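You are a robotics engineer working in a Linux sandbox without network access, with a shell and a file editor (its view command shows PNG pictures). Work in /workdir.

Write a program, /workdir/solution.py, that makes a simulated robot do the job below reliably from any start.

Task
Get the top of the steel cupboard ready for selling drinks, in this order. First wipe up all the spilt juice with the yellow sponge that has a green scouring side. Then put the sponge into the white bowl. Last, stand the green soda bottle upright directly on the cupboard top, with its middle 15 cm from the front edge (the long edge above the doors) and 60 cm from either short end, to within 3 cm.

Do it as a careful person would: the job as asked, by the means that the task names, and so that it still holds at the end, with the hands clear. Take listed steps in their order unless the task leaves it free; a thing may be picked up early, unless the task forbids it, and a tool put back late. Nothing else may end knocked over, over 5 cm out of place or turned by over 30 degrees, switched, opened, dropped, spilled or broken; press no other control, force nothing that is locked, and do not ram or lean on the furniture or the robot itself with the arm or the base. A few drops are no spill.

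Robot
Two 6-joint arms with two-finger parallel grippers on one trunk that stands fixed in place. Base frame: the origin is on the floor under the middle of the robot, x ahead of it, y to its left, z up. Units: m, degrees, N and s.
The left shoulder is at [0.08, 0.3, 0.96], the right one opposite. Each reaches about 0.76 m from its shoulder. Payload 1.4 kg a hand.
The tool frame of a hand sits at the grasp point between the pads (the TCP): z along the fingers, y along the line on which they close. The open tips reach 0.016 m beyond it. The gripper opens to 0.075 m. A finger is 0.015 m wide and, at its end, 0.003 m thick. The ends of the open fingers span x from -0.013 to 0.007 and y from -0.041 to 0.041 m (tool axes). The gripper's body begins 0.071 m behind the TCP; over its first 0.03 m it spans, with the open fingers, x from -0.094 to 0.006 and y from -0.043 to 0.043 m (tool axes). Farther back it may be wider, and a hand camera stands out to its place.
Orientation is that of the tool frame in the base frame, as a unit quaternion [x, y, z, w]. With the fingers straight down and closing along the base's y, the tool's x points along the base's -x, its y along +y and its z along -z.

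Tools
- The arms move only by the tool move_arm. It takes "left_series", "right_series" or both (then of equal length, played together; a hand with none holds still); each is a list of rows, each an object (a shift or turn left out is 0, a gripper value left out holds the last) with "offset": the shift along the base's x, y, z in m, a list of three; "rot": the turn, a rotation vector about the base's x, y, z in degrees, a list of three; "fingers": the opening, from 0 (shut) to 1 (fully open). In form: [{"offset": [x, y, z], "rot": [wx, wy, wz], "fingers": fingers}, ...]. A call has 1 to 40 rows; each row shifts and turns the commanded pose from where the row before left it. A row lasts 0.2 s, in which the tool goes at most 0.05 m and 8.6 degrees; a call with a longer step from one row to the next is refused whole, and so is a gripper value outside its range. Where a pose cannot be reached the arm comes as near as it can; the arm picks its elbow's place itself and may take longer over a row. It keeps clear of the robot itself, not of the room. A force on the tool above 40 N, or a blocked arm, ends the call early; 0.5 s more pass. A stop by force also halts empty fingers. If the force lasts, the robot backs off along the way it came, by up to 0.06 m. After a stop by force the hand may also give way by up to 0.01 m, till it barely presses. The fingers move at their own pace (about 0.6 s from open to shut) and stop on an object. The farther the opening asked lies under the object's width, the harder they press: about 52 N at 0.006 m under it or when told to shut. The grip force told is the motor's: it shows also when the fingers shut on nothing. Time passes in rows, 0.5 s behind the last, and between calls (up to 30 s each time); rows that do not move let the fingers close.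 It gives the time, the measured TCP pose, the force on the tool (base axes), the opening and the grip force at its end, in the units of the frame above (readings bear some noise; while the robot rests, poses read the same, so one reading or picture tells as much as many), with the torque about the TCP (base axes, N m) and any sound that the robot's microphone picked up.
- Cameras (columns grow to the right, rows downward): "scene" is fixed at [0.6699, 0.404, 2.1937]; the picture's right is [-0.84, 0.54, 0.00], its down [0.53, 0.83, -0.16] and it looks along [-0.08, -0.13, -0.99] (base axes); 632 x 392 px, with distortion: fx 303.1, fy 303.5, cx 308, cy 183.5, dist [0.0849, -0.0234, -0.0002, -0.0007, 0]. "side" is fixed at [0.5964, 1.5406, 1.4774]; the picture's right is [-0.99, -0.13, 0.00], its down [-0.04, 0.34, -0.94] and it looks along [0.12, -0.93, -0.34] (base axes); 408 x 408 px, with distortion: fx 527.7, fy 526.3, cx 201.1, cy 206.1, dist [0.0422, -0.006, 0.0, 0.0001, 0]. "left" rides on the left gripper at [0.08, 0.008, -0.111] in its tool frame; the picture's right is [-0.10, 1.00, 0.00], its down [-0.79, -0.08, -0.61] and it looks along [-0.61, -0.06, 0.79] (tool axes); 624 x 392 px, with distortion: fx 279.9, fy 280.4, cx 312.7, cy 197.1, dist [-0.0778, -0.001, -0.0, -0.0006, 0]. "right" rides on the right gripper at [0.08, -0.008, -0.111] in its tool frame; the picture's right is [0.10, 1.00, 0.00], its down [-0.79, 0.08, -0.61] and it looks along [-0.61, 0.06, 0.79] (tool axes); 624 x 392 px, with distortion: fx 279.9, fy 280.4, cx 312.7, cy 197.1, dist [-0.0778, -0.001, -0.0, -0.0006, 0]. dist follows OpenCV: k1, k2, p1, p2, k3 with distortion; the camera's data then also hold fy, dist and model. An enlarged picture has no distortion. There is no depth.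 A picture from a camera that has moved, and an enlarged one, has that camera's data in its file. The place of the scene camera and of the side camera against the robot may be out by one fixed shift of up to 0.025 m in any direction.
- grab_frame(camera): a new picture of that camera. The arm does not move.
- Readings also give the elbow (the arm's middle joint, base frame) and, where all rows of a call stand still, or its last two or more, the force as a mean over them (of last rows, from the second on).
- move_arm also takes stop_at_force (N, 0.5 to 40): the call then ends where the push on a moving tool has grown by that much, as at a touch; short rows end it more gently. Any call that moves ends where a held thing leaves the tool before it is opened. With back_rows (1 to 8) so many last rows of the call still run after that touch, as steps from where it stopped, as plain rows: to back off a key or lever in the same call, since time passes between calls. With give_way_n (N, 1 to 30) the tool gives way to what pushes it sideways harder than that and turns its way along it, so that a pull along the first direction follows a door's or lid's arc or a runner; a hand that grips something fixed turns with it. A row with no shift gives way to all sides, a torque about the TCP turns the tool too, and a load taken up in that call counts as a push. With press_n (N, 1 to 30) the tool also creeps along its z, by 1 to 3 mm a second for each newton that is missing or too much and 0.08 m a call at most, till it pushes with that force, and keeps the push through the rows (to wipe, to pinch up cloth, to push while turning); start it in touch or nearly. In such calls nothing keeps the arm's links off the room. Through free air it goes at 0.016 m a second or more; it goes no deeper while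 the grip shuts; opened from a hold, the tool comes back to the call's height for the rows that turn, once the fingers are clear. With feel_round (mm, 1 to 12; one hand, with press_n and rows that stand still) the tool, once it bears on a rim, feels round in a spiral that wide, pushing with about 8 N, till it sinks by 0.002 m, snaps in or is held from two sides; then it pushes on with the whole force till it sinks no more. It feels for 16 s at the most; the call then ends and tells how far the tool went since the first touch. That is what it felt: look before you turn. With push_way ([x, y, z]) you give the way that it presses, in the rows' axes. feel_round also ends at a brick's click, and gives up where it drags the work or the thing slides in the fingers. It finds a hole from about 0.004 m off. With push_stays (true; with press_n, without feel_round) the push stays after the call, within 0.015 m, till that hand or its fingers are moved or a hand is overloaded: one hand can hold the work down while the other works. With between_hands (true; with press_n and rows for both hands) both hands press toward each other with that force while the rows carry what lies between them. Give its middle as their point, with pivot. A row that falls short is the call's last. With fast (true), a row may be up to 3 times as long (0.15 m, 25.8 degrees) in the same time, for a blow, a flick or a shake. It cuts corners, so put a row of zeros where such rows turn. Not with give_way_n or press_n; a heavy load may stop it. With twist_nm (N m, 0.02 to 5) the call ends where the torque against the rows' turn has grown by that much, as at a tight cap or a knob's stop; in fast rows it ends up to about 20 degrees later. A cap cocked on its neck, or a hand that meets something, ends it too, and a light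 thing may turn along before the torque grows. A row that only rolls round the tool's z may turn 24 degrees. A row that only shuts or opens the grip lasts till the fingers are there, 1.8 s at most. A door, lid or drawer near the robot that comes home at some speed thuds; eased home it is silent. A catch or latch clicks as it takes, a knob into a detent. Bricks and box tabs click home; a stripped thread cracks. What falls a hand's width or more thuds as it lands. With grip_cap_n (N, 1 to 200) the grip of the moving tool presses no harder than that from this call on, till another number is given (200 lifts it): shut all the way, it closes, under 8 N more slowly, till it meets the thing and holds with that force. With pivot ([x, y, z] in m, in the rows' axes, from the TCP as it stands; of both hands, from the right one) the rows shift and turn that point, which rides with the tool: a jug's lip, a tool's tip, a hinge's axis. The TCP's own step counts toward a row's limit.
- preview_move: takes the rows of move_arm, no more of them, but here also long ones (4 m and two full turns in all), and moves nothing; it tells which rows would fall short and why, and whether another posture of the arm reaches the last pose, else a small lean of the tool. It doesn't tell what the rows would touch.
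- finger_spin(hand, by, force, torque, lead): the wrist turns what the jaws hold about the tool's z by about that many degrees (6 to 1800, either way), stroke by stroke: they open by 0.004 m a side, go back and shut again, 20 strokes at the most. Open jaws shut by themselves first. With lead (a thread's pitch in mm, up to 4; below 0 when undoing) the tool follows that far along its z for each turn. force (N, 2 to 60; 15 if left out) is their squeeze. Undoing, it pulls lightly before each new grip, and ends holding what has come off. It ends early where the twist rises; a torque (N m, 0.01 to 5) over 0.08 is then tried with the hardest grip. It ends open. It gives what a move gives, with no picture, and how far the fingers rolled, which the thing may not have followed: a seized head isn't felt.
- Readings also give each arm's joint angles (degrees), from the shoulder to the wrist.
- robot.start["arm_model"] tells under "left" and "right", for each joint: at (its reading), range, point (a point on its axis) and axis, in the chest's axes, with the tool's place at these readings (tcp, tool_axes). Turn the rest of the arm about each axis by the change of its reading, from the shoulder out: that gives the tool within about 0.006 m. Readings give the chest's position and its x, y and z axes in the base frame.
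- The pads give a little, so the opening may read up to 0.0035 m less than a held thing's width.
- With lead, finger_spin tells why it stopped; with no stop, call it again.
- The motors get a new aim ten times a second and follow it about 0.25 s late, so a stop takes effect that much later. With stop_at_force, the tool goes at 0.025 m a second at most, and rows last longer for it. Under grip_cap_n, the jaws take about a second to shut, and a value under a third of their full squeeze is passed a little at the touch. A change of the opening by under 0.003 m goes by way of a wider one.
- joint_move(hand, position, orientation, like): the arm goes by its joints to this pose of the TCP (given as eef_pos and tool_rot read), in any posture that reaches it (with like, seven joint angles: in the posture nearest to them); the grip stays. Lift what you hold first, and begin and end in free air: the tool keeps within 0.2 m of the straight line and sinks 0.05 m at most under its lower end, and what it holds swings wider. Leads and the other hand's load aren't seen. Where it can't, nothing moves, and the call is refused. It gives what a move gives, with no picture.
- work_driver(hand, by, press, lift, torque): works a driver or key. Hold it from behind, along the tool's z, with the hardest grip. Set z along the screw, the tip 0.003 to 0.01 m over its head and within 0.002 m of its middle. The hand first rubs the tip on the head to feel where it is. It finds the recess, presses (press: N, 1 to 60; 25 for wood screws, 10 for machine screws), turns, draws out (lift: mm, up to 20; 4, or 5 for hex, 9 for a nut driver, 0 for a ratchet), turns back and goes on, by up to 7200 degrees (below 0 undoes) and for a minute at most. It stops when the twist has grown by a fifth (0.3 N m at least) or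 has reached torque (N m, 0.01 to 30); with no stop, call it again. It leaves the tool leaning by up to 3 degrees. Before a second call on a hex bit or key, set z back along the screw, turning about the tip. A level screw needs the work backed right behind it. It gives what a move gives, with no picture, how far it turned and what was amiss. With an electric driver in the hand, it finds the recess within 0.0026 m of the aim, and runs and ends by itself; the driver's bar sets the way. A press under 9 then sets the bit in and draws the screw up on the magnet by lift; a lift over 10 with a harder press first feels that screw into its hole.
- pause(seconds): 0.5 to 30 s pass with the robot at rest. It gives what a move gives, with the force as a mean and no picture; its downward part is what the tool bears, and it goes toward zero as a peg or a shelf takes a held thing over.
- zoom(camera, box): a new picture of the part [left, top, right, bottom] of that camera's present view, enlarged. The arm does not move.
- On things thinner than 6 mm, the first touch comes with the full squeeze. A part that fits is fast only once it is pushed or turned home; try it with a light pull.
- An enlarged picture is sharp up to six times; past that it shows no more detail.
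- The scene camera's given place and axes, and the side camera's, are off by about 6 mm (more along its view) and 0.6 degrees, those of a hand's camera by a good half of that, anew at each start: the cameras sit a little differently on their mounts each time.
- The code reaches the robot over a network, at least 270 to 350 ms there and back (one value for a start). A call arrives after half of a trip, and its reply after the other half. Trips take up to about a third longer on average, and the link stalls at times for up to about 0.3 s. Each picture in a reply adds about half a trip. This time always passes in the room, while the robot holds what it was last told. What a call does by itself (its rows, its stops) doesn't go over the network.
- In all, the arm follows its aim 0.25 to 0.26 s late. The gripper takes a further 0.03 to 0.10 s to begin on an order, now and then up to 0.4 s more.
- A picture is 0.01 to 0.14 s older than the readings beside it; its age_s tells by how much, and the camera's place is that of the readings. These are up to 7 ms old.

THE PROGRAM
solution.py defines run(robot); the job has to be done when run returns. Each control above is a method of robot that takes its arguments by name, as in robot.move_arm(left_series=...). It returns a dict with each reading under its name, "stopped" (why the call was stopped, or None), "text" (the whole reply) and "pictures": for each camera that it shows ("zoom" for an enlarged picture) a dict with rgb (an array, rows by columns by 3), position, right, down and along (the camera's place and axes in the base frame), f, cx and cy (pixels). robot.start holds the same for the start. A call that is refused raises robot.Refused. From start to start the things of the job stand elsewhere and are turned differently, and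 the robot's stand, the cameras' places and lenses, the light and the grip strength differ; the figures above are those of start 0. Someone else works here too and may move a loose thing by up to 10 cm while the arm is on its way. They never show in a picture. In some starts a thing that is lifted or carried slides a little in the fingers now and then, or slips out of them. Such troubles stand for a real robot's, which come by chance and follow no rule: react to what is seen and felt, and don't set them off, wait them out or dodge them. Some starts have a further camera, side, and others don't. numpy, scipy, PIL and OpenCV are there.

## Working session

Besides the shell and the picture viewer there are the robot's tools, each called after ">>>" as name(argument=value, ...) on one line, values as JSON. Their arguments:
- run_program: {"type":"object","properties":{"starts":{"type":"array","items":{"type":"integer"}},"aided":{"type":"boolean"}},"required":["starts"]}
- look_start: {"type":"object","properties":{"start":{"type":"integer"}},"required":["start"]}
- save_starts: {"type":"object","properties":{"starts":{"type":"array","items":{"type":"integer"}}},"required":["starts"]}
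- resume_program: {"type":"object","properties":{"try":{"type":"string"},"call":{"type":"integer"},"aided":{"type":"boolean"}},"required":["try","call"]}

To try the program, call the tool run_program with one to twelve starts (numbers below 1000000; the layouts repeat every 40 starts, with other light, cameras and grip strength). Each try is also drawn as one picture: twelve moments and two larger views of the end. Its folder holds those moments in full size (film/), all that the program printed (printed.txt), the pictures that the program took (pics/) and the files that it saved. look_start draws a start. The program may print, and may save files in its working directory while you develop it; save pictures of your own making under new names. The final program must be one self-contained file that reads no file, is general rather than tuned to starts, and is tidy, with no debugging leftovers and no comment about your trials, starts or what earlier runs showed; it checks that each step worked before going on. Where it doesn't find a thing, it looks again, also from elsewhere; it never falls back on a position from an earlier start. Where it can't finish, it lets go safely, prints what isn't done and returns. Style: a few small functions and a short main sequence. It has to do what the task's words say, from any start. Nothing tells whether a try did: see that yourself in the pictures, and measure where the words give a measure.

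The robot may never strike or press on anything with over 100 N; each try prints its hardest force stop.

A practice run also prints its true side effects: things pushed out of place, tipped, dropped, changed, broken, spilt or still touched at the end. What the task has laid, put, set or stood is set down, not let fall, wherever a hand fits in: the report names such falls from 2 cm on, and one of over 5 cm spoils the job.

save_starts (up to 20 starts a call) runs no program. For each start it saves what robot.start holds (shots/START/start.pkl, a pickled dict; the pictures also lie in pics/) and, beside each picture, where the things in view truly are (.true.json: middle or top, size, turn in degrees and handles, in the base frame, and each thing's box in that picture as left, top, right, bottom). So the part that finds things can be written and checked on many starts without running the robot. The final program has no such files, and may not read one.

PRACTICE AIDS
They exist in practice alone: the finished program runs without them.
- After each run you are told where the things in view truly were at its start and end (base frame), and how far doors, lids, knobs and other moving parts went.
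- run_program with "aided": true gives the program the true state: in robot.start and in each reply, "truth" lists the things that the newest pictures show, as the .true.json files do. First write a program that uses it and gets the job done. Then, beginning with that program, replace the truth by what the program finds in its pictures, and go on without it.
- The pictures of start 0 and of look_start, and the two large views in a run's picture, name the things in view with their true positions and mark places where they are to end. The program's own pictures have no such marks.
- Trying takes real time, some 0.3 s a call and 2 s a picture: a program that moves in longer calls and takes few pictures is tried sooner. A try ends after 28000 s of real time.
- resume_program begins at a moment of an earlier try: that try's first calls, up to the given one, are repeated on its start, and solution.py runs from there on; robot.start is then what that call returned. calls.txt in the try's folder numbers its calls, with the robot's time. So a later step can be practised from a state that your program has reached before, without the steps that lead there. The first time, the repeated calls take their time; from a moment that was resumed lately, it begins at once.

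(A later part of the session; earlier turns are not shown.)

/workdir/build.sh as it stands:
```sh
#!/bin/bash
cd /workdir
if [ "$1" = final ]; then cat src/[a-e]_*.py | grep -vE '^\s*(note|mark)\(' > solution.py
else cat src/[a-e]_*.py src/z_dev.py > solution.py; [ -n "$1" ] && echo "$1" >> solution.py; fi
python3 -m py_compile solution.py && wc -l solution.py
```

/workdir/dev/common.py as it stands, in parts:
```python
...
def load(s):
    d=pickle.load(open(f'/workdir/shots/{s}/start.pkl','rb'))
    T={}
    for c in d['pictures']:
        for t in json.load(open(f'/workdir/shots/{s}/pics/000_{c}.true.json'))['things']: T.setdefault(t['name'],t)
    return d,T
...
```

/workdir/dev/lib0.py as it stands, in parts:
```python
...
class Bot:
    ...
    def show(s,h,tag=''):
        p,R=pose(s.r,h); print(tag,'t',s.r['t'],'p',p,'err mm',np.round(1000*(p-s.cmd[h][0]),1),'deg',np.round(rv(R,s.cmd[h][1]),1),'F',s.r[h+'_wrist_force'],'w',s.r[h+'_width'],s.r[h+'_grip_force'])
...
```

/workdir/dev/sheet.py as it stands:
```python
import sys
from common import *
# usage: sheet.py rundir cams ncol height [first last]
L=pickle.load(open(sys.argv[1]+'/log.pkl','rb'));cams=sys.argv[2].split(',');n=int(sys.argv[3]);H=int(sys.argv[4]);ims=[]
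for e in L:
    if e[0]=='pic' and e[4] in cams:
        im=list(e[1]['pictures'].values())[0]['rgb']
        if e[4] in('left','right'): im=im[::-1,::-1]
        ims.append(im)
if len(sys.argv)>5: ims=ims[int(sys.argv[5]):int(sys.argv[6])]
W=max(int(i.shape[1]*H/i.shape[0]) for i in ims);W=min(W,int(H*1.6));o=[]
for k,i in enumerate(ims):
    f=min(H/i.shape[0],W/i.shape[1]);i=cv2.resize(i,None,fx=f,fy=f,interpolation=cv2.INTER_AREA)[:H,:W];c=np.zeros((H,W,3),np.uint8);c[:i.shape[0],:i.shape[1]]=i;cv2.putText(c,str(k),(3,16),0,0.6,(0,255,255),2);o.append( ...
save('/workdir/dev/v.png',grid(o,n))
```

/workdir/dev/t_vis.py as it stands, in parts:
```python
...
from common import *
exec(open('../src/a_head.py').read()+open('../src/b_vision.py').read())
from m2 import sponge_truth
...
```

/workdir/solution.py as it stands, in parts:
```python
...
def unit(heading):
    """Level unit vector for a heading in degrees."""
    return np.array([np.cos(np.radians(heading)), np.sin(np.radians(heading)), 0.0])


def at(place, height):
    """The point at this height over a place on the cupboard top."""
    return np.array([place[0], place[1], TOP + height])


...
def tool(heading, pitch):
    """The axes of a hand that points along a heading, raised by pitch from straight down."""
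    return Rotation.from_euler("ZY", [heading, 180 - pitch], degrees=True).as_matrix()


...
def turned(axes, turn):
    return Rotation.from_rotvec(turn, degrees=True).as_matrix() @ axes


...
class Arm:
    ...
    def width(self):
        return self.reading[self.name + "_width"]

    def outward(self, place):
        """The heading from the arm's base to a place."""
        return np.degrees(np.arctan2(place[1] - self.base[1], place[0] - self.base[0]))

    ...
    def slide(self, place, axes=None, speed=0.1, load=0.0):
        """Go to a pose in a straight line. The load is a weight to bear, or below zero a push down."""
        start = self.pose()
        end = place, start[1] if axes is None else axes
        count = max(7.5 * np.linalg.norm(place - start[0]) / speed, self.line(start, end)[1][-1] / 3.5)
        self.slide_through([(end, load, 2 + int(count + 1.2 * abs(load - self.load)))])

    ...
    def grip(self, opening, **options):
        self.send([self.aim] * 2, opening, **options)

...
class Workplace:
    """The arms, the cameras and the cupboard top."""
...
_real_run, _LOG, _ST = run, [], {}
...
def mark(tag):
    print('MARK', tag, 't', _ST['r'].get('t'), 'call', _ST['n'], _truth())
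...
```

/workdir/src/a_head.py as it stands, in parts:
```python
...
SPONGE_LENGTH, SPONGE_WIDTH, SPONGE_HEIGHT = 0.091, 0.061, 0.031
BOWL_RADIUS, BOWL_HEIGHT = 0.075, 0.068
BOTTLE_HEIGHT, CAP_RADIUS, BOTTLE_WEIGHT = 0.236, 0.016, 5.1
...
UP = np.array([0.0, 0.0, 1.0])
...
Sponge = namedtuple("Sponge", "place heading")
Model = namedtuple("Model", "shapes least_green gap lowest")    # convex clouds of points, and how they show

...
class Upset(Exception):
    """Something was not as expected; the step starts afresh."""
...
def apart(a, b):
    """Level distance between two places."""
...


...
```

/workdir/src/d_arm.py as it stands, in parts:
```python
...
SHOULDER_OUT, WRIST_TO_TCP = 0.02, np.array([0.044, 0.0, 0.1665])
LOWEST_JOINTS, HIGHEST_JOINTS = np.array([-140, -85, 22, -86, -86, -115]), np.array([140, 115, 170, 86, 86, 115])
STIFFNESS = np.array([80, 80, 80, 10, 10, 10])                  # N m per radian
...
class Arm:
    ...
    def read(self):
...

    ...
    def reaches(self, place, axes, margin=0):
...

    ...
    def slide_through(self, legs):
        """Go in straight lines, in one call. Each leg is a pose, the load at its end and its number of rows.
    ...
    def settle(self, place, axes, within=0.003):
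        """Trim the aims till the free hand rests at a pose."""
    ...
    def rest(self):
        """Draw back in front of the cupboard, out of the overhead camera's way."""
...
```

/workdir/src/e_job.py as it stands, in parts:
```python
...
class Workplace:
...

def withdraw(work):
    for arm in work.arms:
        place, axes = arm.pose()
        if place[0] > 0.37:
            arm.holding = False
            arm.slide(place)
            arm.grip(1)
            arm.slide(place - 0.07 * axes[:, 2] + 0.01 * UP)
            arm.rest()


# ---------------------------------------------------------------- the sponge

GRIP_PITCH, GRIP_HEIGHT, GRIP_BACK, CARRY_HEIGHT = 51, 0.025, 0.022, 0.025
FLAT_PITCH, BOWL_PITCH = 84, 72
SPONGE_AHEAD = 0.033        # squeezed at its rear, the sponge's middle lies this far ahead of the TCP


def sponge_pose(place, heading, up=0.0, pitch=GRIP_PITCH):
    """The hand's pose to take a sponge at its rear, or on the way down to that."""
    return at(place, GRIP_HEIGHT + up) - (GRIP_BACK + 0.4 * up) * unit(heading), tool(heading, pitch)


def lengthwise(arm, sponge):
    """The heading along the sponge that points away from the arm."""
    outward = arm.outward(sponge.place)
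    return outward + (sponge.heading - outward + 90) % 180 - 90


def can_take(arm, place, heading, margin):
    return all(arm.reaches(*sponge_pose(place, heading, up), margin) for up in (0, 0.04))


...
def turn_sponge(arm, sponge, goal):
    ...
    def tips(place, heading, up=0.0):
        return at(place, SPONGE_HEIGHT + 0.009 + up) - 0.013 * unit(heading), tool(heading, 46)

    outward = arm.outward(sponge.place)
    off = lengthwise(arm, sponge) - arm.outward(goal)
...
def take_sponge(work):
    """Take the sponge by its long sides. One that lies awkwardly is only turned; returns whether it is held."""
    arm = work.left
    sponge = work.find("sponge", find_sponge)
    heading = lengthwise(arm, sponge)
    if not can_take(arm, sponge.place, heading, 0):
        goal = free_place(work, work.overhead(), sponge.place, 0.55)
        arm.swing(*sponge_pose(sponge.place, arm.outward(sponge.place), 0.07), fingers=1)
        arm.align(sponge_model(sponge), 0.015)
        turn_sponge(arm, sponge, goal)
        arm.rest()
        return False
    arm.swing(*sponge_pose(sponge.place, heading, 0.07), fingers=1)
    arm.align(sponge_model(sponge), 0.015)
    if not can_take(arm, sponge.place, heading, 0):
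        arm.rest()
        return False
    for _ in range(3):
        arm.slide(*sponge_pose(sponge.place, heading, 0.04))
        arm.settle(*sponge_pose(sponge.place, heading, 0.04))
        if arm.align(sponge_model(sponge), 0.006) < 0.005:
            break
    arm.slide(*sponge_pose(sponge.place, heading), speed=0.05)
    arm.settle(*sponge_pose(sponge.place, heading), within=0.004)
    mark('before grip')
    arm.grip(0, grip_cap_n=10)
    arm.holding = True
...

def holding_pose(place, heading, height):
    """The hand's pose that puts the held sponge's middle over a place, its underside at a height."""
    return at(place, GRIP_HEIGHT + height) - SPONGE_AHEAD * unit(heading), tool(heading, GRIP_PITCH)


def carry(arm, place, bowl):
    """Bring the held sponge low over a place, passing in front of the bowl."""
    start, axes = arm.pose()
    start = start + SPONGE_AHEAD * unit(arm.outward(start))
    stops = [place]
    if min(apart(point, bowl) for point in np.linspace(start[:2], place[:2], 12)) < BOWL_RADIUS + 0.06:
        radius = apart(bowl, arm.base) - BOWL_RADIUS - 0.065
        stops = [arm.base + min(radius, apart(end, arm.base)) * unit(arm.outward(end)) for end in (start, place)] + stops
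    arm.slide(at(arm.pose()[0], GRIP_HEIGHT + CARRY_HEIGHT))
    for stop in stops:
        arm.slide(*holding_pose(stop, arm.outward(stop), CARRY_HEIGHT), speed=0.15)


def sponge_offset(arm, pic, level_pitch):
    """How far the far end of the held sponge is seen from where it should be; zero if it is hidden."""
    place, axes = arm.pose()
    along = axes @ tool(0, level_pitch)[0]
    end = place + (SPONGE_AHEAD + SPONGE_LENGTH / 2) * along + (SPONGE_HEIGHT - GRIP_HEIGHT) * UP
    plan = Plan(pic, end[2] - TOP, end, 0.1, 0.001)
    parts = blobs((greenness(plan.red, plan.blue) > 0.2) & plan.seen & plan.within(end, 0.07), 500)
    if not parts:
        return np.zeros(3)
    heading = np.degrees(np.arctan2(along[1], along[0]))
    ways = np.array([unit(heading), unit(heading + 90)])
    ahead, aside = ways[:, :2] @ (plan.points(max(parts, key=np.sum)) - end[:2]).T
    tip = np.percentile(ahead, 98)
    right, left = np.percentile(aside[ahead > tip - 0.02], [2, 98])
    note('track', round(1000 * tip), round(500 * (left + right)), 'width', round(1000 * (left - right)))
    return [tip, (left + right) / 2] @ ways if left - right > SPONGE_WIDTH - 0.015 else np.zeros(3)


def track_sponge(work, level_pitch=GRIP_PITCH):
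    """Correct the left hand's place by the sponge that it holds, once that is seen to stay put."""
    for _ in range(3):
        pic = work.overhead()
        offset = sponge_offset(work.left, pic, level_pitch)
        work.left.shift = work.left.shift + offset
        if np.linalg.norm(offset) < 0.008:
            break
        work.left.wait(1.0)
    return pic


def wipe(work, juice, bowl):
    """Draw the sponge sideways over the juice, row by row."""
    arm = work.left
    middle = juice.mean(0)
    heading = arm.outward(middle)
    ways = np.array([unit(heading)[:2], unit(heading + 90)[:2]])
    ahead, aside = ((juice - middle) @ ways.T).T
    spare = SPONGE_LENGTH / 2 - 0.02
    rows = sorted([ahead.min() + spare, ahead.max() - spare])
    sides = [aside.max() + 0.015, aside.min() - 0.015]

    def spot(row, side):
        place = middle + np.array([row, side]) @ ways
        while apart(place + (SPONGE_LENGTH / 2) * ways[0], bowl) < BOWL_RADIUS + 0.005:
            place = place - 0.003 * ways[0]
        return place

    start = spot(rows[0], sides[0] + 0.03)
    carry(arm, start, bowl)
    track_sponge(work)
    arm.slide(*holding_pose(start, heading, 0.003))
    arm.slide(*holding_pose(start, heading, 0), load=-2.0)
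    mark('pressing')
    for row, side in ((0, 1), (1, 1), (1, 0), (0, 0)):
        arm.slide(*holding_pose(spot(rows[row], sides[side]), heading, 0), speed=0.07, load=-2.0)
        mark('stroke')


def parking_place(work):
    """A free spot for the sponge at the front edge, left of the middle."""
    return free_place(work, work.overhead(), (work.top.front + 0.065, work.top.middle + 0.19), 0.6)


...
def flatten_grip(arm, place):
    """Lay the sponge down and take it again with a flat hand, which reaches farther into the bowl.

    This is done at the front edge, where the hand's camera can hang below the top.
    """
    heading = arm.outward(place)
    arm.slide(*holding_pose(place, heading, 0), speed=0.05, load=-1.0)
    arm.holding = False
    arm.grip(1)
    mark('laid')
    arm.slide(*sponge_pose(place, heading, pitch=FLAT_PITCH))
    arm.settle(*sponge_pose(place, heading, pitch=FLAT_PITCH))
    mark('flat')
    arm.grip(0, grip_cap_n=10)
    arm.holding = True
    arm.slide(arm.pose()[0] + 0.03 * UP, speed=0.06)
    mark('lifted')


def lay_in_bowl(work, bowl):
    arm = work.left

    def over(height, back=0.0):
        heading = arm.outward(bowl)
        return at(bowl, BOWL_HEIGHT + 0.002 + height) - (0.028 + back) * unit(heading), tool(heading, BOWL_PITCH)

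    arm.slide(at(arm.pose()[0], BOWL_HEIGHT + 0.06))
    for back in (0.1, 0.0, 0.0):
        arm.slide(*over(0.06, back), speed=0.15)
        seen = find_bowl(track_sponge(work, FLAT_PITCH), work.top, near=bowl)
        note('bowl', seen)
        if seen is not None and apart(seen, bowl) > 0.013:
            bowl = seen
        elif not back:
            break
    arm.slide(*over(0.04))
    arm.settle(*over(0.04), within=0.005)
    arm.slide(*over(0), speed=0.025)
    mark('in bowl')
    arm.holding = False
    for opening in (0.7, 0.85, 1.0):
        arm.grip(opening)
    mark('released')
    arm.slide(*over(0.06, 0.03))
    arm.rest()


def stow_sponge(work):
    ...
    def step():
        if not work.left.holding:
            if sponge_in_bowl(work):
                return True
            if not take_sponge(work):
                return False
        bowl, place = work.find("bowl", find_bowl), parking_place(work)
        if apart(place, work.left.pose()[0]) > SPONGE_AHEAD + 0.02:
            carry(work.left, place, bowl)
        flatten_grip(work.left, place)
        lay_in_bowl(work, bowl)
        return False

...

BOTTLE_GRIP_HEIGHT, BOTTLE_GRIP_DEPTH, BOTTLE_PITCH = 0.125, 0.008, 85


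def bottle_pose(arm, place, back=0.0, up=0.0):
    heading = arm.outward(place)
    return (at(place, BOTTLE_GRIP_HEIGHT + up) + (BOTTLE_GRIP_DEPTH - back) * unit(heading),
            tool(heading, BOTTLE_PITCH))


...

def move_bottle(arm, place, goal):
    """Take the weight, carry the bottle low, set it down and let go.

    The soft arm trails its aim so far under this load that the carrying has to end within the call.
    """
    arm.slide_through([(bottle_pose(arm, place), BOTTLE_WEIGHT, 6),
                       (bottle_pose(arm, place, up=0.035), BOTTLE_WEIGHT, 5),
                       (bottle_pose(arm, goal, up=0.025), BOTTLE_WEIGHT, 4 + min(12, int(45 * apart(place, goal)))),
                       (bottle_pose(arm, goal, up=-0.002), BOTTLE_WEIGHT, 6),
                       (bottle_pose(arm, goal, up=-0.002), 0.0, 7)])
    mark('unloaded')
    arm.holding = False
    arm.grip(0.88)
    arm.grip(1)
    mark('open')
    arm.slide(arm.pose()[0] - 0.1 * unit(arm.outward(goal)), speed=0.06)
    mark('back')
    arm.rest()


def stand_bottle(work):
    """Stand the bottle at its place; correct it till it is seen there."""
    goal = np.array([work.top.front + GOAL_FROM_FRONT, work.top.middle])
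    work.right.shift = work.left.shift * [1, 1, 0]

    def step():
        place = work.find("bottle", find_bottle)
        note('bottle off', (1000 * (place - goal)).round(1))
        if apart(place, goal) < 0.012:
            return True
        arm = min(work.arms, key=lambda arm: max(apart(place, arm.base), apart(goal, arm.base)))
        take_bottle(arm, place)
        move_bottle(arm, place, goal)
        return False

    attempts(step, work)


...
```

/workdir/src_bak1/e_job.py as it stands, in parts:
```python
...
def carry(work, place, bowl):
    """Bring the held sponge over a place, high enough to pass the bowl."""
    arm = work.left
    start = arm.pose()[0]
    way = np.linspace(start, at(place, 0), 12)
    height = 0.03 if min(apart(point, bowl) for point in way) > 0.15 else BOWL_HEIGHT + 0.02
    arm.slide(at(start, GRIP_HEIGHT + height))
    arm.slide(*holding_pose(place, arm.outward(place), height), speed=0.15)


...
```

```bash
cd /workdir; grep -E 'RES|!!|Error' runs/019_start1/out.txt | cut -c1-200
```

```text
RES 50 0.7344 [-5. -8. -8. -8.] [10.  0.  0.  0.] [-2. -2. -2. -2.] [-6. -5. -5. -5.] [-3.1, 44.3, 0.0, 51.7, 9.0, 89.8, -0.2]
RES 50 0.7338 [-2. -2. -3. -3.] [6. 1. 2. 2.] [-2. -2. -3. -3.] [2. 1. 1. 0.] [-3.2, 44.3, 0.0, 51.9, 8.9, 89.9, -0.2]
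RES 42 0.7472 [4. 4. 4. 4.] [4. 2. 1. 2.] [2. 2. 2. 2.] [-6. -3. -4. -5.] [-3.2, 49.3, 0.0, 42.4, 12.9, 89.7, -0.3]
RES 42 0.7474 [4. 4. 4. 4.] [-2. -5. -5. -4.] [3. 3. 3. 3.] [-10.  -8.  -9.  -8.] [-3.0, 49.4, 0.0, 42.1, 12.9, 90.0, 0.1]
RES 36 0.7519 [3. 2. 2. 2.] [2. 1. 2. 2.] [2. 2. 2. 2.] [-8. -7. -7. -7.] [-3.2, 51.7, 0.0, 37.8, 15.2, 89.6, -0.2]
RES 36 0.7527 [4. 4. 4. 4.] [-2. -1. -1. -0.] [2. 2. 2. 2.] [-10.  -8.  -8.  -8.] [-3.2, 52.1, 0.0, 37.2, 15.3, 89.9, 0.1]
RES 31 0.7582 [2. 2. 2. 2.] [-11.  -7.  -7.  -7.] [-6. -6. -6. -6.] [-10.  -5.  -5.  -4.] [-3.2, 54.9, 0.0, 33.3, 17.0, 89.8, -0.2]
RES 31 0.7576 [6. 6. 6. 6.] [-3. -8. -8. -6.] [ -9. -10. -10. -10.] [-6. -3. -3. -3.] [-3.2, 54.7, 0.0, 34.0, 17.0, 89.7, -0.2]
RES 26 0.7591 [-9. -9. -9. -9.] [12. 10. 10. 10.] [-5. -2. -2. -2.] [-14.  -8.  -8.  -7.] [-3.2, 56.6, 0.0, 28.9, 19.8, 89.9, -0.2]
RES 26 0.7606 [-6.  4.  4.  4.] [-13.  -5.  -4.  -5.] [4. 5. 5. 5.] [-12.  -7.  -7.  -8.] [-3.2, 58.1, 0.0, 25.2, 21.4, 89.9, -0.3]
RES 22 0.7607 [-6. -5. -5. -5.] [-1.  0. -1. -1.] [8. 7. 7. 8.] [-9. -9. -8. -8.] [-3.1, 57.7, 0.0, 25.6, 20.9, 89.9, 0.0]
```

```bash
cd /workdir; sed -n 66,70p runs/017_start5/calls.txt; python3 - <<'E'
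import pickle,numpy as np
L=pickle.load(open('/workdir/runs/017_start5/log.pkl','rb'))
rows=L[69][2]['right_series']
print(np.cumsum([r['offset'] for r in rows],0).round(3)[[2,5,8,10,14,18,25,31,38]])
open('/workdir/solution.py','w').write('''import numpy as np,pickle
ROWS=%r
def run(robot):
    L=[]
    def snap(r):
        p = robot.start['pictures'].get('side'); 
        z=robot.zoom(camera='side',box=[150,110,270,230]) if 0 else robot.grab_frame(camera='side')
        L.append(('pic',z,{},r,'side'))
    k=0
    for n in (3,1,1,1,2,3,3,3):
        r=robot.move_arm(right_series=ROWS[k:k+n]);k+=n
        T={t['name']:t for t in r.get('truth',[])}
        b=T.get('soda bottle',{})
        print(k,r['right_eef_pos'],r['right_width'],r['right_grip_force'],r['right_wrist_force'],b.get('centre'),b.get('tilt'),b.get('foot_top_z'),(r['stopped'] or '')[:50])
        if r['stopped']: break
'''%rows)
E
```

```text
66 131.3 s move_arm
67 134.0 s move_arm
68 135.7 s move_arm
69 144.9 s move_arm
70 146.2 s move_arm
[[ 0.003  0.002  0.033]
 [ 0.003  0.003  0.064]
 [-0.001  0.002  0.099]
 [-0.002  0.002  0.111]
 [ 0.005  0.062  0.096]
 [ 0.011  0.174  0.096]
 [ 0.015  0.264  0.097]
 [ 0.015  0.264  0.063]
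 [ 0.014  0.263 -0.009]]
```

>>> resume_program(try="017_start5", call=68, aided=true)

```text
start 5: the program ran to its end; ended at 144 s after 8 calls; force stops 0; side effects: plastic plate was pushed out of place; soda/cap is still touched; picture: runs/020_start5/film.png
truly, at the start (base frame, m): sponge middle [0.522, 0.316, 0.916]; cereal bowl middle [0.752, 0.089, 0.934], turned 1.0 degrees; soda bottle middle [0.57, -0.15, 1.02], turned 0.0 degrees; steel cupboard top top [0.742, 0.1, 0.9], turned -90.0 degrees; plastic plate middle [0.57, -0.15, 0.906], turned 0.0 degrees; lid middle [0.57, -0.15, 1.132], turned 0.0 degrees; urn tap lever middle [0.703, -0.28, 1.073], turned to 0.0 degrees (shut 0.0, open 60.0); dish cloth middle [0.651, 0.519, 0.901]; urn heat dial middle [0.75, -0.22, 0.951], turned to 180.0 degrees (shut 180.0, open 0.0); right steel cupboard sliding door middle [0.514, -0.166, 0.528], slid to 0.0 (shut 0.0, open 0.44)
truly, at the end (base frame, m): sponge middle [0.744, 0.095, 0.942]; cereal bowl middle [0.75, 0.09, 0.934], turned -1.0 degrees; soda bottle middle [0.597, -0.047, 1.021], turned 7.0 degrees; steel cupboard top top [0.742, 0.1, 0.9], turned -90.0 degrees; lid middle [0.596, -0.046, 1.133], turned 7.0 degrees; plastic plate middle [0.581, -0.069, 0.906], turned 7.0 degrees; urn tap lever middle [0.703, -0.28, 1.073], turned to 0.0 degrees (shut 0.0, open 60.0); urn heat dial middle [0.75, -0.22, 0.951], turned to 180.0 degrees (shut 180.0, open 0.0); urn middle [0.833, -0.28, 1.095], turned -90.0 degrees; urn lid middle [0.859, -0.28, 1.307], turned -90.0 degrees; dish cloth middle [0.651, 0.519, 0.901]; urn cord middle [0.985, -0.047, 0.948]; urn plug middle [1.045, -0.01, 1.12], turned -90.0 degrees
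truly, parts that move: urn tap lever turns from 0 (shut) to 60 (open) degrees: 0 at the start, 0 to 0 on the way, 0 at the end; urn heat dial turns from 180 (shut) to 0 (open) degrees: 180 at the start, 180 to 180 on the way, 180 at the end; right steel cupboard sliding door slides from 0 (shut) to 440 (open) mm: 0 at the start, 0 to 0 on the way, 0 at the end; lunch box clip turns from 0 (shut) to 95 (open) degrees: 0 at the start, 0 to 0 on the way, 0 at the end; left steel cupboard sliding door slides from 0 (shut) to 440 (open) mm: 0 at the start, 0 to 0 on the way, 0 at the end; lunch box lid turns from 0 (shut) to 105 (open) degrees: -0 at the start, -0 to -0 on the way, -0 at the end
3 [0.5886, -0.1491, 1.0336] 0.058 40.2 [-1.5, -0.7, -0.6] [0.571, -0.152, 1.021] 1 [0.904, 1.138] 
4 [0.589, -0.1482, 1.0346] 0.058 40.7 [2.2, 0.1, -3.3] [0.572, -0.152, 1.021] 1 [0.904, 1.138] 
5 [0.5894, -0.1483, 1.0363] 0.058 40.4 [-1.3, -1.3, -3.9] [0.572, -0.152, 1.022] 1 [0.905, 1.14] 
6 [0.5903, -0.1487, 1.0399] 0.058 40.7 [-0.5, -0.7, -2.9] [0.573, -0.152, 1.026] 2 [0.908, 1.144] 
8 [0.5876, -0.1496, 1.0477] 0.058 40.6 [0.3, -0.4, -8.5] [0.57, -0.153, 1.033] 1 [0.916, 1.15] 
11 [0.5902, -0.1493, 1.1329] 0.0301 39.5 [-0.7, 0.3, 0.1] [0.585, -0.149, 1.02] 0 [0.904, 1.137] 
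14 [0.594, -0.1226, 1.1325] 0.0302 38.0 [-4.9, -3.2, 0.0] [0.591, -0.126, 1.021] 1 [0.904, 1.138] 
17 [0.6001, -0.0433, 1.133] 0.0302 38.6 [-6.9, -5.6, -0.2] [0.597, -0.047, 1.021] 1 [0.903, 1.138]
```

```bash
cd /workdir; cat > src/x1.py <<'E'
def _real_run(robot):
    L = pickle.load(open('/workdir/runs/017_start5/log.pkl', 'rb')) if 0 else None
    work = Workplace(robot); arm = work.right; _ST['hand'] = 'right'
    arm.aim = np.array(AIM[0]), np.array(AIM[1])
    arm.shift = np.array([-14.7, -9.9, -8.8]) / 1000; arm.twist = turned(np.eye(3), [0.9, 4.2, -0.7])
    place = np.array([0.5665, -0.162]); h = arm.outward(place)
    pose = lambda z, p: (at(place, z) + 0.008 * unit(h), tool(h, p))
    for z, p in ((0.125, 85), (0.11, 80), (0.097, 78), (0.085, 76)):
        arm.grip(1); arm.slide(*pose(z, p), speed=0.05)
        arm.grip(0, grip_cap_n=40); print('RES', z, p, arm.pose()[0], arm.width()); mark('g')
    arm.holding = True
    for up, load in ((0, 5.1), (0.01, 5.1), (0.02, 5.1), (0.03, 5.1), (0.04, 5.1)):
        arm.slide(*pose(z + up, p), speed=0.05, load=load); print('RES', up, arm.pose()[0], arm.width()); mark('h')
    mark('g')
E
cat > dev/aim.py <<'E'
import pickle,numpy as np,sys
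from scipy.spatial.transform import Rotation
L=pickle.load(open('/workdir/runs/'+sys.argv[1]+'/log.pkl','rb'));h=sys.argv[3]
p=np.array(L[0][1][h+'_eef_pos']);R=Rotation.from_quat(L[0][1][h+'_tool_rot'])
for e in L[1:int(sys.argv[2])+1]:
    if e[0]=='move_arm':
        for x in e[2].get(h+'_series',[]): p=p+x['offset'];R=Rotation.from_rotvec(x['rot'],degrees=True)*R
print('AIM=',(p.tolist(),R.as_matrix().tolist()))
E
./build.sh "SNAP=('g',)"; python3 dev/aim.py 017_start5 67 right >> solution.py; cat src/x1.py >> solution.py
```

```text
1021 solution.py
```

>>> resume_program(try="017_start5", call=67, aided=true)

```text
start 5: the program ran to its end; ended at 159 s after 17 calls; force stops 0; side effects: soda is still touched; picture: runs/021_start5/film.png
truly, at the start (base frame, m): sponge middle [0.522, 0.316, 0.916]; cereal bowl middle [0.752, 0.089, 0.934], turned 1.0 degrees; soda bottle middle [0.57, -0.15, 1.02], turned 0.0 degrees; steel cupboard top top [0.742, 0.1, 0.9], turned -90.0 degrees; plastic plate middle [0.57, -0.15, 0.906], turned 0.0 degrees; lid middle [0.57, -0.15, 1.132], turned 0.0 degrees; urn tap lever middle [0.703, -0.28, 1.073], turned to 0.0 degrees (shut 0.0, open 60.0); dish cloth middle [0.651, 0.519, 0.901]; urn heat dial middle [0.75, -0.22, 0.951], turned to 180.0 degrees (shut 180.0, open 0.0); right steel cupboard sliding door middle [0.514, -0.166, 0.528], slid to 0.0 (shut 0.0, open 0.44)
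truly, at the end (base frame, m): sponge middle [0.744, 0.095, 0.942]; cereal bowl middle [0.75, 0.09, 0.934], turned -1.0 degrees; soda bottle middle [0.572, -0.152, 1.064], turned 1.0 degrees; steel cupboard top top [0.742, 0.1, 0.9], turned -90.0 degrees; plastic plate middle [0.57, -0.15, 0.906], turned 0.0 degrees; lid middle [0.57, -0.154, 1.176], turned 1.0 degrees; urn tap lever middle [0.703, -0.28, 1.073], turned to 0.0 degrees (shut 0.0, open 60.0); urn heat dial middle [0.75, -0.22, 0.951], turned to 180.0 degrees (shut 180.0, open 0.0); urn middle [0.833, -0.28, 1.095], turned -90.0 degrees; dish cloth middle [0.651, 0.519, 0.901]; urn lid middle [0.859, -0.28, 1.307], turned -90.0 degrees; urn cord middle [0.985, -0.047, 0.948]
truly, parts that move: urn tap lever turns from 0 (shut) to 60 (open) degrees: 0 at the start, 0 to 0 on the way, 0 at the end; urn heat dial turns from 180 (shut) to 0 (open) degrees: 180 at the start, 180 to 180 on the way, 180 at the end; right steel cupboard sliding door slides from 0 (shut) to 440 (open) mm: 0 at the start, 0 to 0 on the way, 0 at the end; lunch box clip turns from 0 (shut) to 95 (open) degrees: 0 at the start, 0 to 0 on the way, 0 at the end; left steel cupboard sliding door slides from 0 (shut) to 440 (open) mm: 0 at the start, 0 to 0 on the way, 0 at the end; lunch box lid turns from 0 (shut) to 105 (open) degrees: -0 at the start, -0 to -0 on the way, -0 at the end
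```

```bash
cd /workdir; grep -E 'RES|!!|Error|MARK' runs/021_start5/out.txt | sed 's/sponge.*| soda//; s/| cereal.*//' | cut -c1-200; cd dev; python3 sheet.py ../runs/021_start5 side 5 300
```

```text
MARK start t 131.2 call 0  b [0.57, -0.15, 1.02] foot 0.904 
RES 0.125 85 [ 0.5739 -0.1577  1.025 ] 0.0581
MARK g t 135.7 call 3  b [0.57, -0.152, 1.021] tilt 1 foot 0.904 
RES 0.11 80 [ 0.5746 -0.1597  1.0092] 0.0577
MARK g t 140.6 call 6  b [0.571, -0.152, 1.021] tilt 1 foot 0.904 
RES 0.097 78 [ 0.5737 -0.1586  0.9947] 0.0564
MARK g t 145.4 call 9  b [0.57, -0.151, 1.02] foot 0.904 
RES 0.085 76 [ 0.5731 -0.1605  0.983 ] 0.0552
MARK g t 150.1 call 12  b [0.571, -0.152, 1.021] tilt 1 foot 0.904 
RES 0 [ 0.5756 -0.1591  0.9898] 0.0552
MARK h t 152.6 call 13  b [0.572, -0.152, 1.025] tilt 1 foot 0.908 
RES 0.01 [ 0.574  -0.1583  0.9977] 0.0552
MARK h t 153.9 call 14  b [0.571, -0.152, 1.032] tilt 1 foot 0.915 
RES 0.02 [ 0.5756 -0.16    1.0087] 0.0552
MARK h t 155.4 call 15  b [0.572, -0.152, 1.043] tilt 1 foot 0.926 
RES 0.03 [ 0.5743 -0.1578  1.0198] 0.0552
MARK h t 156.9 call 16  b [0.571, -0.152, 1.054] tilt 1 foot 0.937 
RES 0.04 [ 0.5751 -0.1593  1.0291] 0.0552
MARK h t 158.4 call 17  b [0.572, -0.152, 1.063] tilt 1 foot 0.946 
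MARK g t 158.4 call 17  b [0.572, -0.152, 1.063] tilt 1 foot 0.946 
MARK end t 158.4 call 17  b [0.572, -0.152, 1.063] tilt 1 foot 0.946 Traceback (most recent call last):
  File "/workdir/dev/sheet.py", line 11, in <module>
    W=max(int(i.shape[1]*H/i.shape[0]) for i in ims);W=min(W,int(H*1.6));o=[]
ValueError: max() iterable argument is empty
```

View /workdir/dev/v.png

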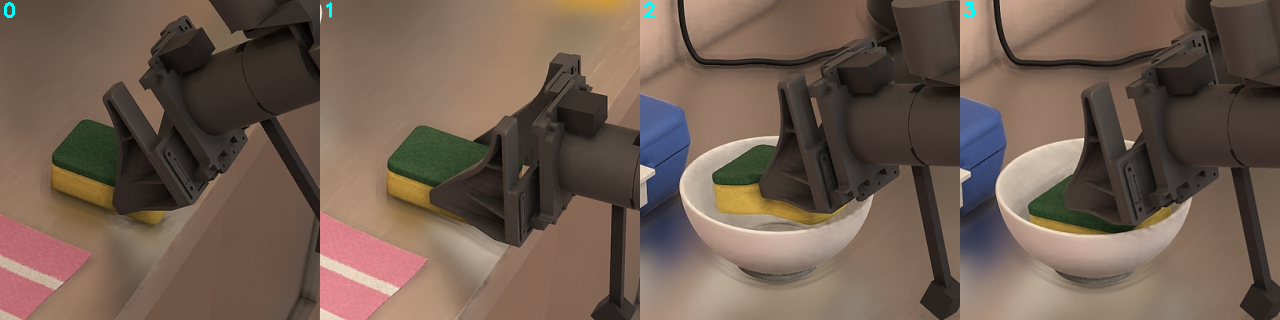

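```bash
cd /workdir/dev; cat > trail.py <<'E'
import pickle,numpy as np,sys,glob,os
from scipy.spatial.transform import Rotation
for d in sys.argv[1:]:
  if not os.path.exists(d+'/log.pkl'): continue
  L=pickle.load(open(d+'/log.pkl','rb'))
  for h in('left','right'):
    if h+'_eef_pos' not in L[0][1]: continue
    p=np.array(L[0][1][h+'_eef_pos']);R=Rotation.from_quat(L[0][1][h+'_tool_rot'])
    m=[l for l in open(d+'/solution.py') if l.startswith('AIM')] if os.path.exists(d+'/solution.py') else []
    if m: exec(m[0]);p=np.array(AIM[0]);R=Rotation.from_matrix(AIM[1])
    for k,e in enumerate(L[1:],1):
        if e[0]=='move_arm' and h+'_series' in e[2]:
            for x in e[2][h+'_series']: p=p+x.get('offset',0);R=Rotation.from_rotvec(x.get('rot',[0,0,0]),degrees=True)*R
            r=e[1];q=np.array(r[h+'_eef_pos']);Q=Rotation.from_quat(r[h+'_tool_rot'])
            a=np.degrees((R*Q.inv()).magnitude())
            if a>7 or r['stopped']: print(d[8:],k,h,'rows',len(e[2][h+'_series']),'trail mm',round(1000*np.linalg.norm(p-q)),'deg',round(a,1),'w',r[h+'_width'],(r['stopped'] or '')[:60])
            if r['stopped']: p,R=q,Q
E
python3 trail.py ../runs/021* ../runs/009* ../runs/01[0-3]* ../runs/017*; grep -h "blocked" -r ../runs/010_start*/out.txt | head -2 | cut -c1-900
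```

```text
021_start5 13 right rows 8 trail mm 56 deg 9.8 w 0.0552 
021_start5 14 right rows 2 trail mm 67 deg 10.2 w 0.0552 
021_start5 15 right rows 3 trail mm 66 deg 10.0 w 0.0552 
021_start5 16 right rows 3 trail mm 65 deg 9.9 w 0.0552 
021_start5 17 right rows 3 trail mm 66 deg 10.2 w 0.0552 
010_start0 110 right rows 7 trail mm 64 deg 10.2 w 0.0593 
010_start0 111 right rows 6 trail mm 100 deg 16.8 w 0.0593 stopped in row 6 (right hand): the arm was blocked; the comm
010_start8 59 left rows 7 trail mm 74 deg 10.0 w 0.0595 
010_start8 60 left rows 7 trail mm 115 deg 16.3 w 0.059 stopped in row 7 (left hand): the arm was blocked; the comma
010_start8 81 left rows 4 trail mm 88 deg 12.0 w 0.0601 stopped in row 4 (left hand): the arm was blocked; the comma
010_start8 102 left rows 5 trail mm 82 deg 11.8 w 0.0598 stopped in row 5 (left hand): the arm was blocked; the comma
010_start8 103 left rows 8 trail mm 41 deg 7.2 w 0.0598 
010_start8 104 left rows 2 trail mm 41 deg 7.3 w 0.0748 
010_start8 111 left rows 7 trail mm 45 deg 7.4 w 0.0748 
010_start8 116 left rows 3 trail mm 46 deg 7.3 w 0.0748 
010_start8 117 left rows 3 trail mm 45 deg 7.3 w 0.0748 
010_start8 121 left rows 3 trail mm 46 deg 7.3 w 0.0748 
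010_start8 124 left rows 2 trail mm 44 deg 7.0 w 0.0599 
010_start8 126 left rows 5 trail mm 75 deg 10.3 w 0.0599 stopped in row 5 (left hand): the arm was blocked; the comma
010_start8 147 left rows 6 trail mm 81 deg 10.9 w 0.0594 stopped in row 6 (left hand): the arm was blocked; the comma
010_start8 168 left rows 6 trail mm 84 deg 11.9 w 0.0596 stopped in row 6 (left hand): the arm was blocked; the comma
011_start8 2 left rows 30 trail mm 68 deg 9.9 w 0.0595 
011_start8 3 left rows 10 trail mm 69 deg 10.0 w 0.0594 
011_start8 4 left rows 10 trail mm 71 deg 10.5 w 0.0594 
011_start8 5 left rows 10 trail mm 117 deg 18.2 w 0.0594 stopped in row 10 (left hand): the arm was blocked; the comm
012_start8 2 left rows 8 trail mm 57 deg 8.7 w 0.0598 
012_start8 3 left rows 2 trail mm 61 deg 9.1 w 0.0598 
012_start8 4 left rows 2 trail mm 64 deg 9.5 w 0.0598 
012_start8 5 left rows 2 trail mm 67 deg 10.0 w 0.0598 
012_start8 6 left rows 2 trail mm 71 deg 10.6 w 0.0598 
012_start8 7 left rows 2 trail mm 75 deg 11.1 w 0.0598 
012_start8 8 left rows 2 trail mm 78 deg 11.6 w 0.0598 
012_start8 9 left rows 2 trail mm 85 deg 12.7 w 0.0598 stopped in row 2 (left hand): the arm was blocked; the comma
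017_start1 67 left rows 11 trail mm 46 deg 4.4 w 0.0514 stopped in row 7 (left hand): the force on the tool passed i
017_start3 68 right rows 39 trail mm 141 deg 13.8 w 0.0132 stopped in row 21 (right hand): the held thing left the tool
017_start5 69 right rows 39 trail mm 108 deg 15.9 w 0.03 stopped in row 39 (right hand): the arm was blocked; the com
!! {'stopped': 'stopped in row 6 (right hand): the arm was blocked; the commanded pose is now the measured one', 't': 197.2, "right joints allow a turn about the tool's z of": [120.0, -110.0], 'stops so far': 1, 'stopped in row 6 (right hand)': 'the arm was blocked; the commanded pose is now the measured one'} sponge [0.753, 0.205, 0.953] yaw 164 | soda b [0.566, -0.156, 1.022] tilt 6 foot 0.903 | cereal [0.725, 0.216, 0.934]
Trying again: the right arm stopped: stopped in row 6 (right hand): the arm was blocked; the commanded pose is now the measured one
```

```bash
cd /workdir; for d in runs/01[457]_*; do echo $d $(grep -E '^track|MARK lifted|MARK before grip' $d/out.txt | head -6 | sed -E 's/MARK (before grip|lifted).*sponge (\[[^]]*\]).*/\2/; s/width.*//' | tr '\n' ' '); done
```

```text
runs/014_start0 [0.542, 0.259, 0.916] [0.54, 0.256, 0.947] track -13 -2 track 0 0 track -1 -2 track 0 0
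runs/014_start2 [0.581, 0.319, 0.916] [0.584, 0.318, 0.948] track -13 3 track 0 0 track 2 1 track 0 0
runs/014_start4 [0.548, 0.26, 0.916] [0.548, 0.26, 0.952] track -14 5 track 0 0 track 2 -2 track -2 -3
runs/014_start8 [0.603, 0.264, 0.916] [0.603, 0.264, 0.947] track -11 -2 track 0 0 track 1 -3 track 1 -5
runs/015_start1 [0.563, 0.345, 0.916] [0.562, 0.347, 0.95] track -17 7 track 0 0 track 4 -6 track -17 -20
runs/015_start10 [0.646, 0.325, 0.916] [0.648, 0.324, 0.949] track -16 0 track 1 0 track 3 1 track 1 -3
runs/015_start11 [0.612, 0.292, 0.916] [0.615, 0.29, 0.947] track -10 -3 track 0 0 track 1 -1 track 2 -4
runs/015_start3 [0.519, 0.215, 0.916] [0.519, 0.214, 0.95] track -12 1 track 0 0 track -2 -2 track 0 -2
runs/015_start5 [0.522, 0.316, 0.916] [0.523, 0.312, 0.949] track -7 -6 track 0 0 track -3 2 track 3 -10
runs/015_start6 [0.542, 0.212, 0.916] [0.543, 0.212, 0.948] track -11 2 track -1 -1 track 1 2 track 2 1
runs/015_start7 [0.61, 0.17, 0.916] [0.613, 0.168, 0.951] track -14 -1 track 0 0 track -1 -1 track 1 -3
runs/015_start9 [0.566, 0.353, 0.916] [0.569, 0.355, 0.95] track -10 2 track 0 0 track 2 -1 track 1 -2
runs/017_start1 [0.562, 0.344, 0.916] [0.562, 0.346, 0.947] track -17 8 track 0 0 [0.565, 0.328, 0.945] track -10 0
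runs/017_start3 [0.519, 0.215, 0.916] [0.519, 0.215, 0.949] track -12 -1 track 0 1 [0.517, 0.238, 0.95] track -12 -1
runs/017_start5 [0.522, 0.316, 0.916] [0.522, 0.314, 0.949] track -6 -6 [0.515, 0.288, 0.949] track -10 1 track 0 0
runs/017_start8 [0.603, 0.264, 0.916] [0.606, 0.262, 0.948] track -10 -2 track 0 -1 [0.564, 0.289, 0.945] track -9 1
```

```bash
cd /workdir/dev; python3 - <<'E'
from common import *
o=[]
for s in range(40):
    d,T=load(s)
    if 'sponge' not in T: print(s,'no sponge'); continue
    sp=T['sponge'];c=np.array(sp['corners']); e = max([c[1]-c[0]+c[2]-c[3], c[2]-c[1]+c[3]-c[0]], key=lambda v: np.linalg.norm(v[:2]))
    p=np.array(sp['centre'][:2]);b=np.array(T['cereal bowl']['centre'][:2]);B=np.array([.06,.3])
    out=np.degrees(np.arctan2(*(p-B)[::-1]));off=(np.degrees(np.arctan2(e[1],e[0]))-out+90)%180-90
    top=[t for n,t in T.items() if 'cupboard top' in n][0]; tp=top.get('centre') or top.get('top')
    o.append(f"{s}: r{np.linalg.norm(p-B):.3f} off{off:4.0f} bowl r{np.linalg.norm(b-B):.3f} d{np.linalg.norm(b-p):.2f} top{tp[0]:.2f},{tp[1]:.2f}")
for k in range(0,len(o),3): print(' | '.join(o[k:k+3]))
E
```

```text
0: r0.490 off -86 bowl r0.670 d0.18 top0.74,0.10 | 1: r0.492 off  88 bowl r0.769 d0.29 top0.79,0.15 | 2: r0.521 off  58 bowl r0.698 d0.18 top0.74,0.15
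3: r0.467 off  -7 bowl r0.732 d0.27 top0.74,0.05 | 4: r0.490 off -70 bowl r0.702 d0.22 top0.74,0.10 | 5: r0.462 off -20 bowl r0.723 d0.32 top0.74,0.10
6: r0.490 off  45 bowl r0.710 d0.22 top0.74,0.10 | 7: r0.565 off   5 bowl r0.711 d0.15 top0.74,0.05 | 8: r0.544 off  13 bowl r0.752 d0.21 top0.79,0.10
9: r0.504 off -79 bowl r0.755 d0.33 top0.74,0.15 | 10: r0.587 off  -1 bowl r0.766 d0.31 top0.74,0.10 | 11: r0.628 off  74 bowl r0.737 d0.26 top0.74,0.10
12: r0.554 off  48 bowl r0.727 d0.17 top0.74,0.15 | 13: r0.581 off  14 bowl r0.736 d0.23 top0.74,0.10 | 14: r0.447 off  75 bowl r0.718 d0.28 top0.74,0.10
15: r0.664 off  -7 bowl r0.736 d0.18 top0.74,0.15 | 16: r0.475 off -71 bowl r0.686 d0.23 top0.74,0.05 | 17: r0.452 off  83 bowl r0.764 d0.32 top0.74,0.10
18: r0.506 off -13 bowl r0.679 d0.18 top0.74,0.10 | 19: r0.653 off  78 bowl r0.729 d0.21 top0.74,0.10 | 20: r0.552 off  90 bowl r0.712 d0.16 top0.74,0.10
21: r0.432 off  68 bowl r0.702 d0.28 top0.74,0.10 | 22: r0.490 off   6 bowl r0.773 d0.35 top0.74,0.05 | 23: r0.525 off  50 bowl r0.779 d0.26 top0.74,0.00
24: r0.521 off  53 bowl r0.770 d0.25 top0.79,0.05 | 25: r0.478 off  28 bowl r0.755 d0.28 top0.79,0.15 | 26: r0.495 off   8 bowl r0.712 d0.22 top0.74,0.10
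27: r0.556 off -62 bowl r0.709 d0.23 top0.74,0.15 | 28: r0.489 off   6 bowl r0.698 d0.22 top0.74,0.15 | 29: r0.566 off  57 bowl r0.759 d0.20 top0.79,0.15
30: r0.507 off  57 bowl r0.746 d0.26 top0.79,0.05 | 31: r0.602 off -42 bowl r0.772 d0.18 top0.79,0.10 | 32: r0.453 off  69 bowl r0.750 d0.31 top0.74,0.10
33: r0.533 off  10 bowl r0.719 d0.19 top0.74,0.05 | 34: r0.438 off   9 bowl r0.753 d0.33 top0.74,0.05 | 35: r0.461 off  86 bowl r0.755 d0.32 top0.74,0.10
36: r0.560 off -34 bowl r0.716 d0.17 top0.74,0.10 | 37: r0.584 off -80 bowl r0.735 d0.16 top0.74,0.10 | 38: r0.477 off  72 bowl r0.721 d0.24 top0.74,0.15
39: r0.508 off  71 bowl r0.706 d0.20 top0.74,0.10
```

```bash
cd /workdir && python3 - <<'E'
def sub(f,a,b):
    s=open(f).read(); assert s.count(a)==1,(f,a,s.count(a)); open(f,'w').write(s.replace(a,b))
sub('src/d_arm.py','np.array([-140, -85, 22, -86, -86, -115])','np.array([-140, -85, 30, -86, -86, -115])')
sub('src/a_head.py','''Model = namedtuple''','''Hold = namedtuple("Hold", "pitch back")             # of the hand, and how far the TCP is behind a thing's middle
Model = namedtuple''')
f='src/e_job.py'
s=open(f).read()
a=s.index('def withdraw('); b=s.index('def lengthwise')
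s=s[:a]+'''def withdraw(work):
    """Set down what the hands hold, let go and draw back."""
    for arm in work.arms:
        place, axes = arm.pose()
        if place[0] > 0.37:
            down, arm.holding = 0.025 * (arm.holding and arm.width() > 0.015), False
            arm.slide(place - down * UP, speed=0.04)
            arm.grip(1)
            arm.slide(place - 0.08 * unit(arm.outward(place)) + 0.04 * UP)
            arm.rest()


# ---------------------------------------------------------------- the sponge

STEEP, FLAT = Hold(51, 0.022), Hold(84, 0.034)      # the holds for wiping, and for reaching into the bowl
GRIP_HEIGHT, CARRY_HEIGHT, BOWL_PITCH = 0.025, 0.025, 72


def sponge_pose(place, heading, up=0.0, hold=STEEP):
    """The hand's pose at the rear of a sponge whose underside is so far up over a place."""
    return at(place, GRIP_HEIGHT + up) - hold.back * unit(heading), tool(heading, hold.pitch)


def before_sponge(place, heading, up):
    """The hand's pose on the slanting way down to a sponge."""
    return sponge_pose(at(place, 0) - 0.4 * up * unit(heading), heading, up)


'''+s[b:]
s=s.replace("arm.reaches(*sponge_pose(place, heading, up), margin)","arm.reaches(*before_sponge(place, heading, up))").replace("def can_take(arm, place, heading, margin):","def can_take(arm, place, heading):").replace("can_take(arm, sponge.place, heading, 0)","can_take(arm, sponge.place, heading)")
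s=s.replace("sponge_pose(sponge.place, arm.outward(sponge.place), 0.07)","before_sponge(sponge.place, arm.outward(sponge.place), 0.07)").replace("sponge_pose(sponge.place, heading, 0.07)","before_sponge(sponge.place, heading, 0.07)").replace("sponge_pose(sponge.place, heading, 0.04)","before_sponge(sponge.place, heading, 0.04)")
s=s.replace('''        return at(place, SPONGE_HEIGHT + 0.009 + up) - 0.013 * unit(heading), tool(heading, 46)

''','''        return at(place, SPONGE_HEIGHT + 0.009 + up) - 0.013 * unit(heading), tool(heading, pitch)

    pitch = np.interp(apart(sponge.place - arm.shift[:2], arm.base), [0.6, 0.67], [46, 56])
''')
a=s.index('def holding_pose('); b=s.index('def carry(')
s=s[:a]+s[b:]
s=s.replace("holding_pose(","sponge_pose(")
s=s.replace('''    start, axes = arm.pose()
    start = start + SPONGE_AHEAD * unit(arm.outward(start))
''','''    start = arm.pose()[0]
    start = start + STEEP.back * unit(arm.outward(start))
''')
s=s.replace("def sponge_offset(arm, pic, level_pitch):","def sponge_offset(arm, pic, hold):").replace("tool(0, level_pitch)[0]","tool(0, hold.pitch)[0]").replace("(SPONGE_AHEAD + SPONGE_LENGTH / 2)","(hold.back + SPONGE_LENGTH / 2)")
s=s.replace("def track_sponge(work, level_pitch=GRIP_PITCH):","def track_sponge(work, hold):").replace("sponge_offset(work.left, pic, level_pitch)","sponge_offset(work.left, pic, hold)").replace("    track_sponge(work)\n","    track_sponge(work, STEEP)\n").replace("track_sponge(work, FLAT_PITCH)","track_sponge(work, FLAT)")
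s=s.replace("sponge_pose(place, heading, pitch=FLAT_PITCH)","sponge_pose(place, heading, hold=FLAT)").replace("SPONGE_AHEAD + 0.02","STEEP.back + 0.02")
s=s.replace("(work.top.front + 0.065, work.top.middle + 0.19)","(work.top.front + 0.07, work.top.middle + 0.19)")
s=s.replace('''at(bowl, BOWL_HEIGHT + 0.002 + height) - (0.028 + back) * unit(heading)''','''at(bowl, BOWL_HEIGHT - 0.002 + height) - (FLAT.back + back) * unit(heading)''')
s=s.replace('''    arm.slide(*over(0.04))
    arm.settle(*over(0.04), within=0.005)
    arm.slide(*over(0), speed=0.025)
''','''    arm.slide(*over(0), speed=0.03)
''')
a=s.index('BOTTLE_GRIP_HEIGHT, BOTTLE_GRIP_DEPTH'); b=s.index('def bottle_pose')
s=s[:a]+'''WAIST_HEIGHT, WAIST = 0.085, Hold(76, -0.008)


'''+s[b:]
s=s.replace('''    return (at(place, BOTTLE_GRIP_HEIGHT + up) + (BOTTLE_GRIP_DEPTH - back) * unit(heading),
            tool(heading, BOTTLE_PITCH))''','''    return at(place, WAIST_HEIGHT + up) - (WAIST.back + back) * unit(heading), tool(heading, WAIST.pitch)''')
a=s.index('def move_bottle('); b=s.index('def stand_bottle')
s=s[:a]+'''def move_bottle(arm, place, goal):
    """Take the weight, carry the bottle low, set it down and let go.

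    Each call ends going down: going up, the loaded arm trails its aim so far that it counts as blocked.
    """
    def bear(*legs):
        arm.slide_through([(bottle_pose(arm, spot, up=up), BOTTLE_WEIGHT, count) for spot, up, count in legs])
        mark('borne')
        if abs(arm.width() - width) > 0.004:
            raise Upset("the bottle slid in the fingers")

    width = arm.width()
    bear((place, 0, 8), (place, 0.03, 5), (place, 0.02, 3))
    bear((goal, 0.02, 4 + min(26, int(80 * apart(place, goal)))), (goal, 0.008, 4))
    arm.slide_through([(bottle_pose(arm, goal, up=-0.004), BOTTLE_WEIGHT, 4), (bottle_pose(arm, goal, up=-0.004), 0.0, 8)])
    mark('unloaded')
    arm.holding = False
    arm.grip(0.85)
    arm.grip(1)
    mark('open')
    arm.slide(arm.pose()[0] - 0.1 * unit(arm.outward(goal)), speed=0.06)
    mark('back')
    arm.rest()


'''+s[b:]
open(f,'w').write(s)
E
grep -n 'GRIP_PITCH\|SPONGE_AHEAD\|GRIP_BACK' src/[a-e]*.py; ./build.sh "SNAP=('in bowl','flat','borne','unloaded')"
cat > dev/show.sh <<'E'
#!/bin/bash
# show.sh run pattern-from [lines]
sed -n "/$2/,\$p" /workdir/runs/$1/out.txt | grep -v '^bowl score' | cut -c1-${4:-190} | head -${3:-40}
E
chmod +x dev/show.sh
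```

```text
1025 solution.py
```

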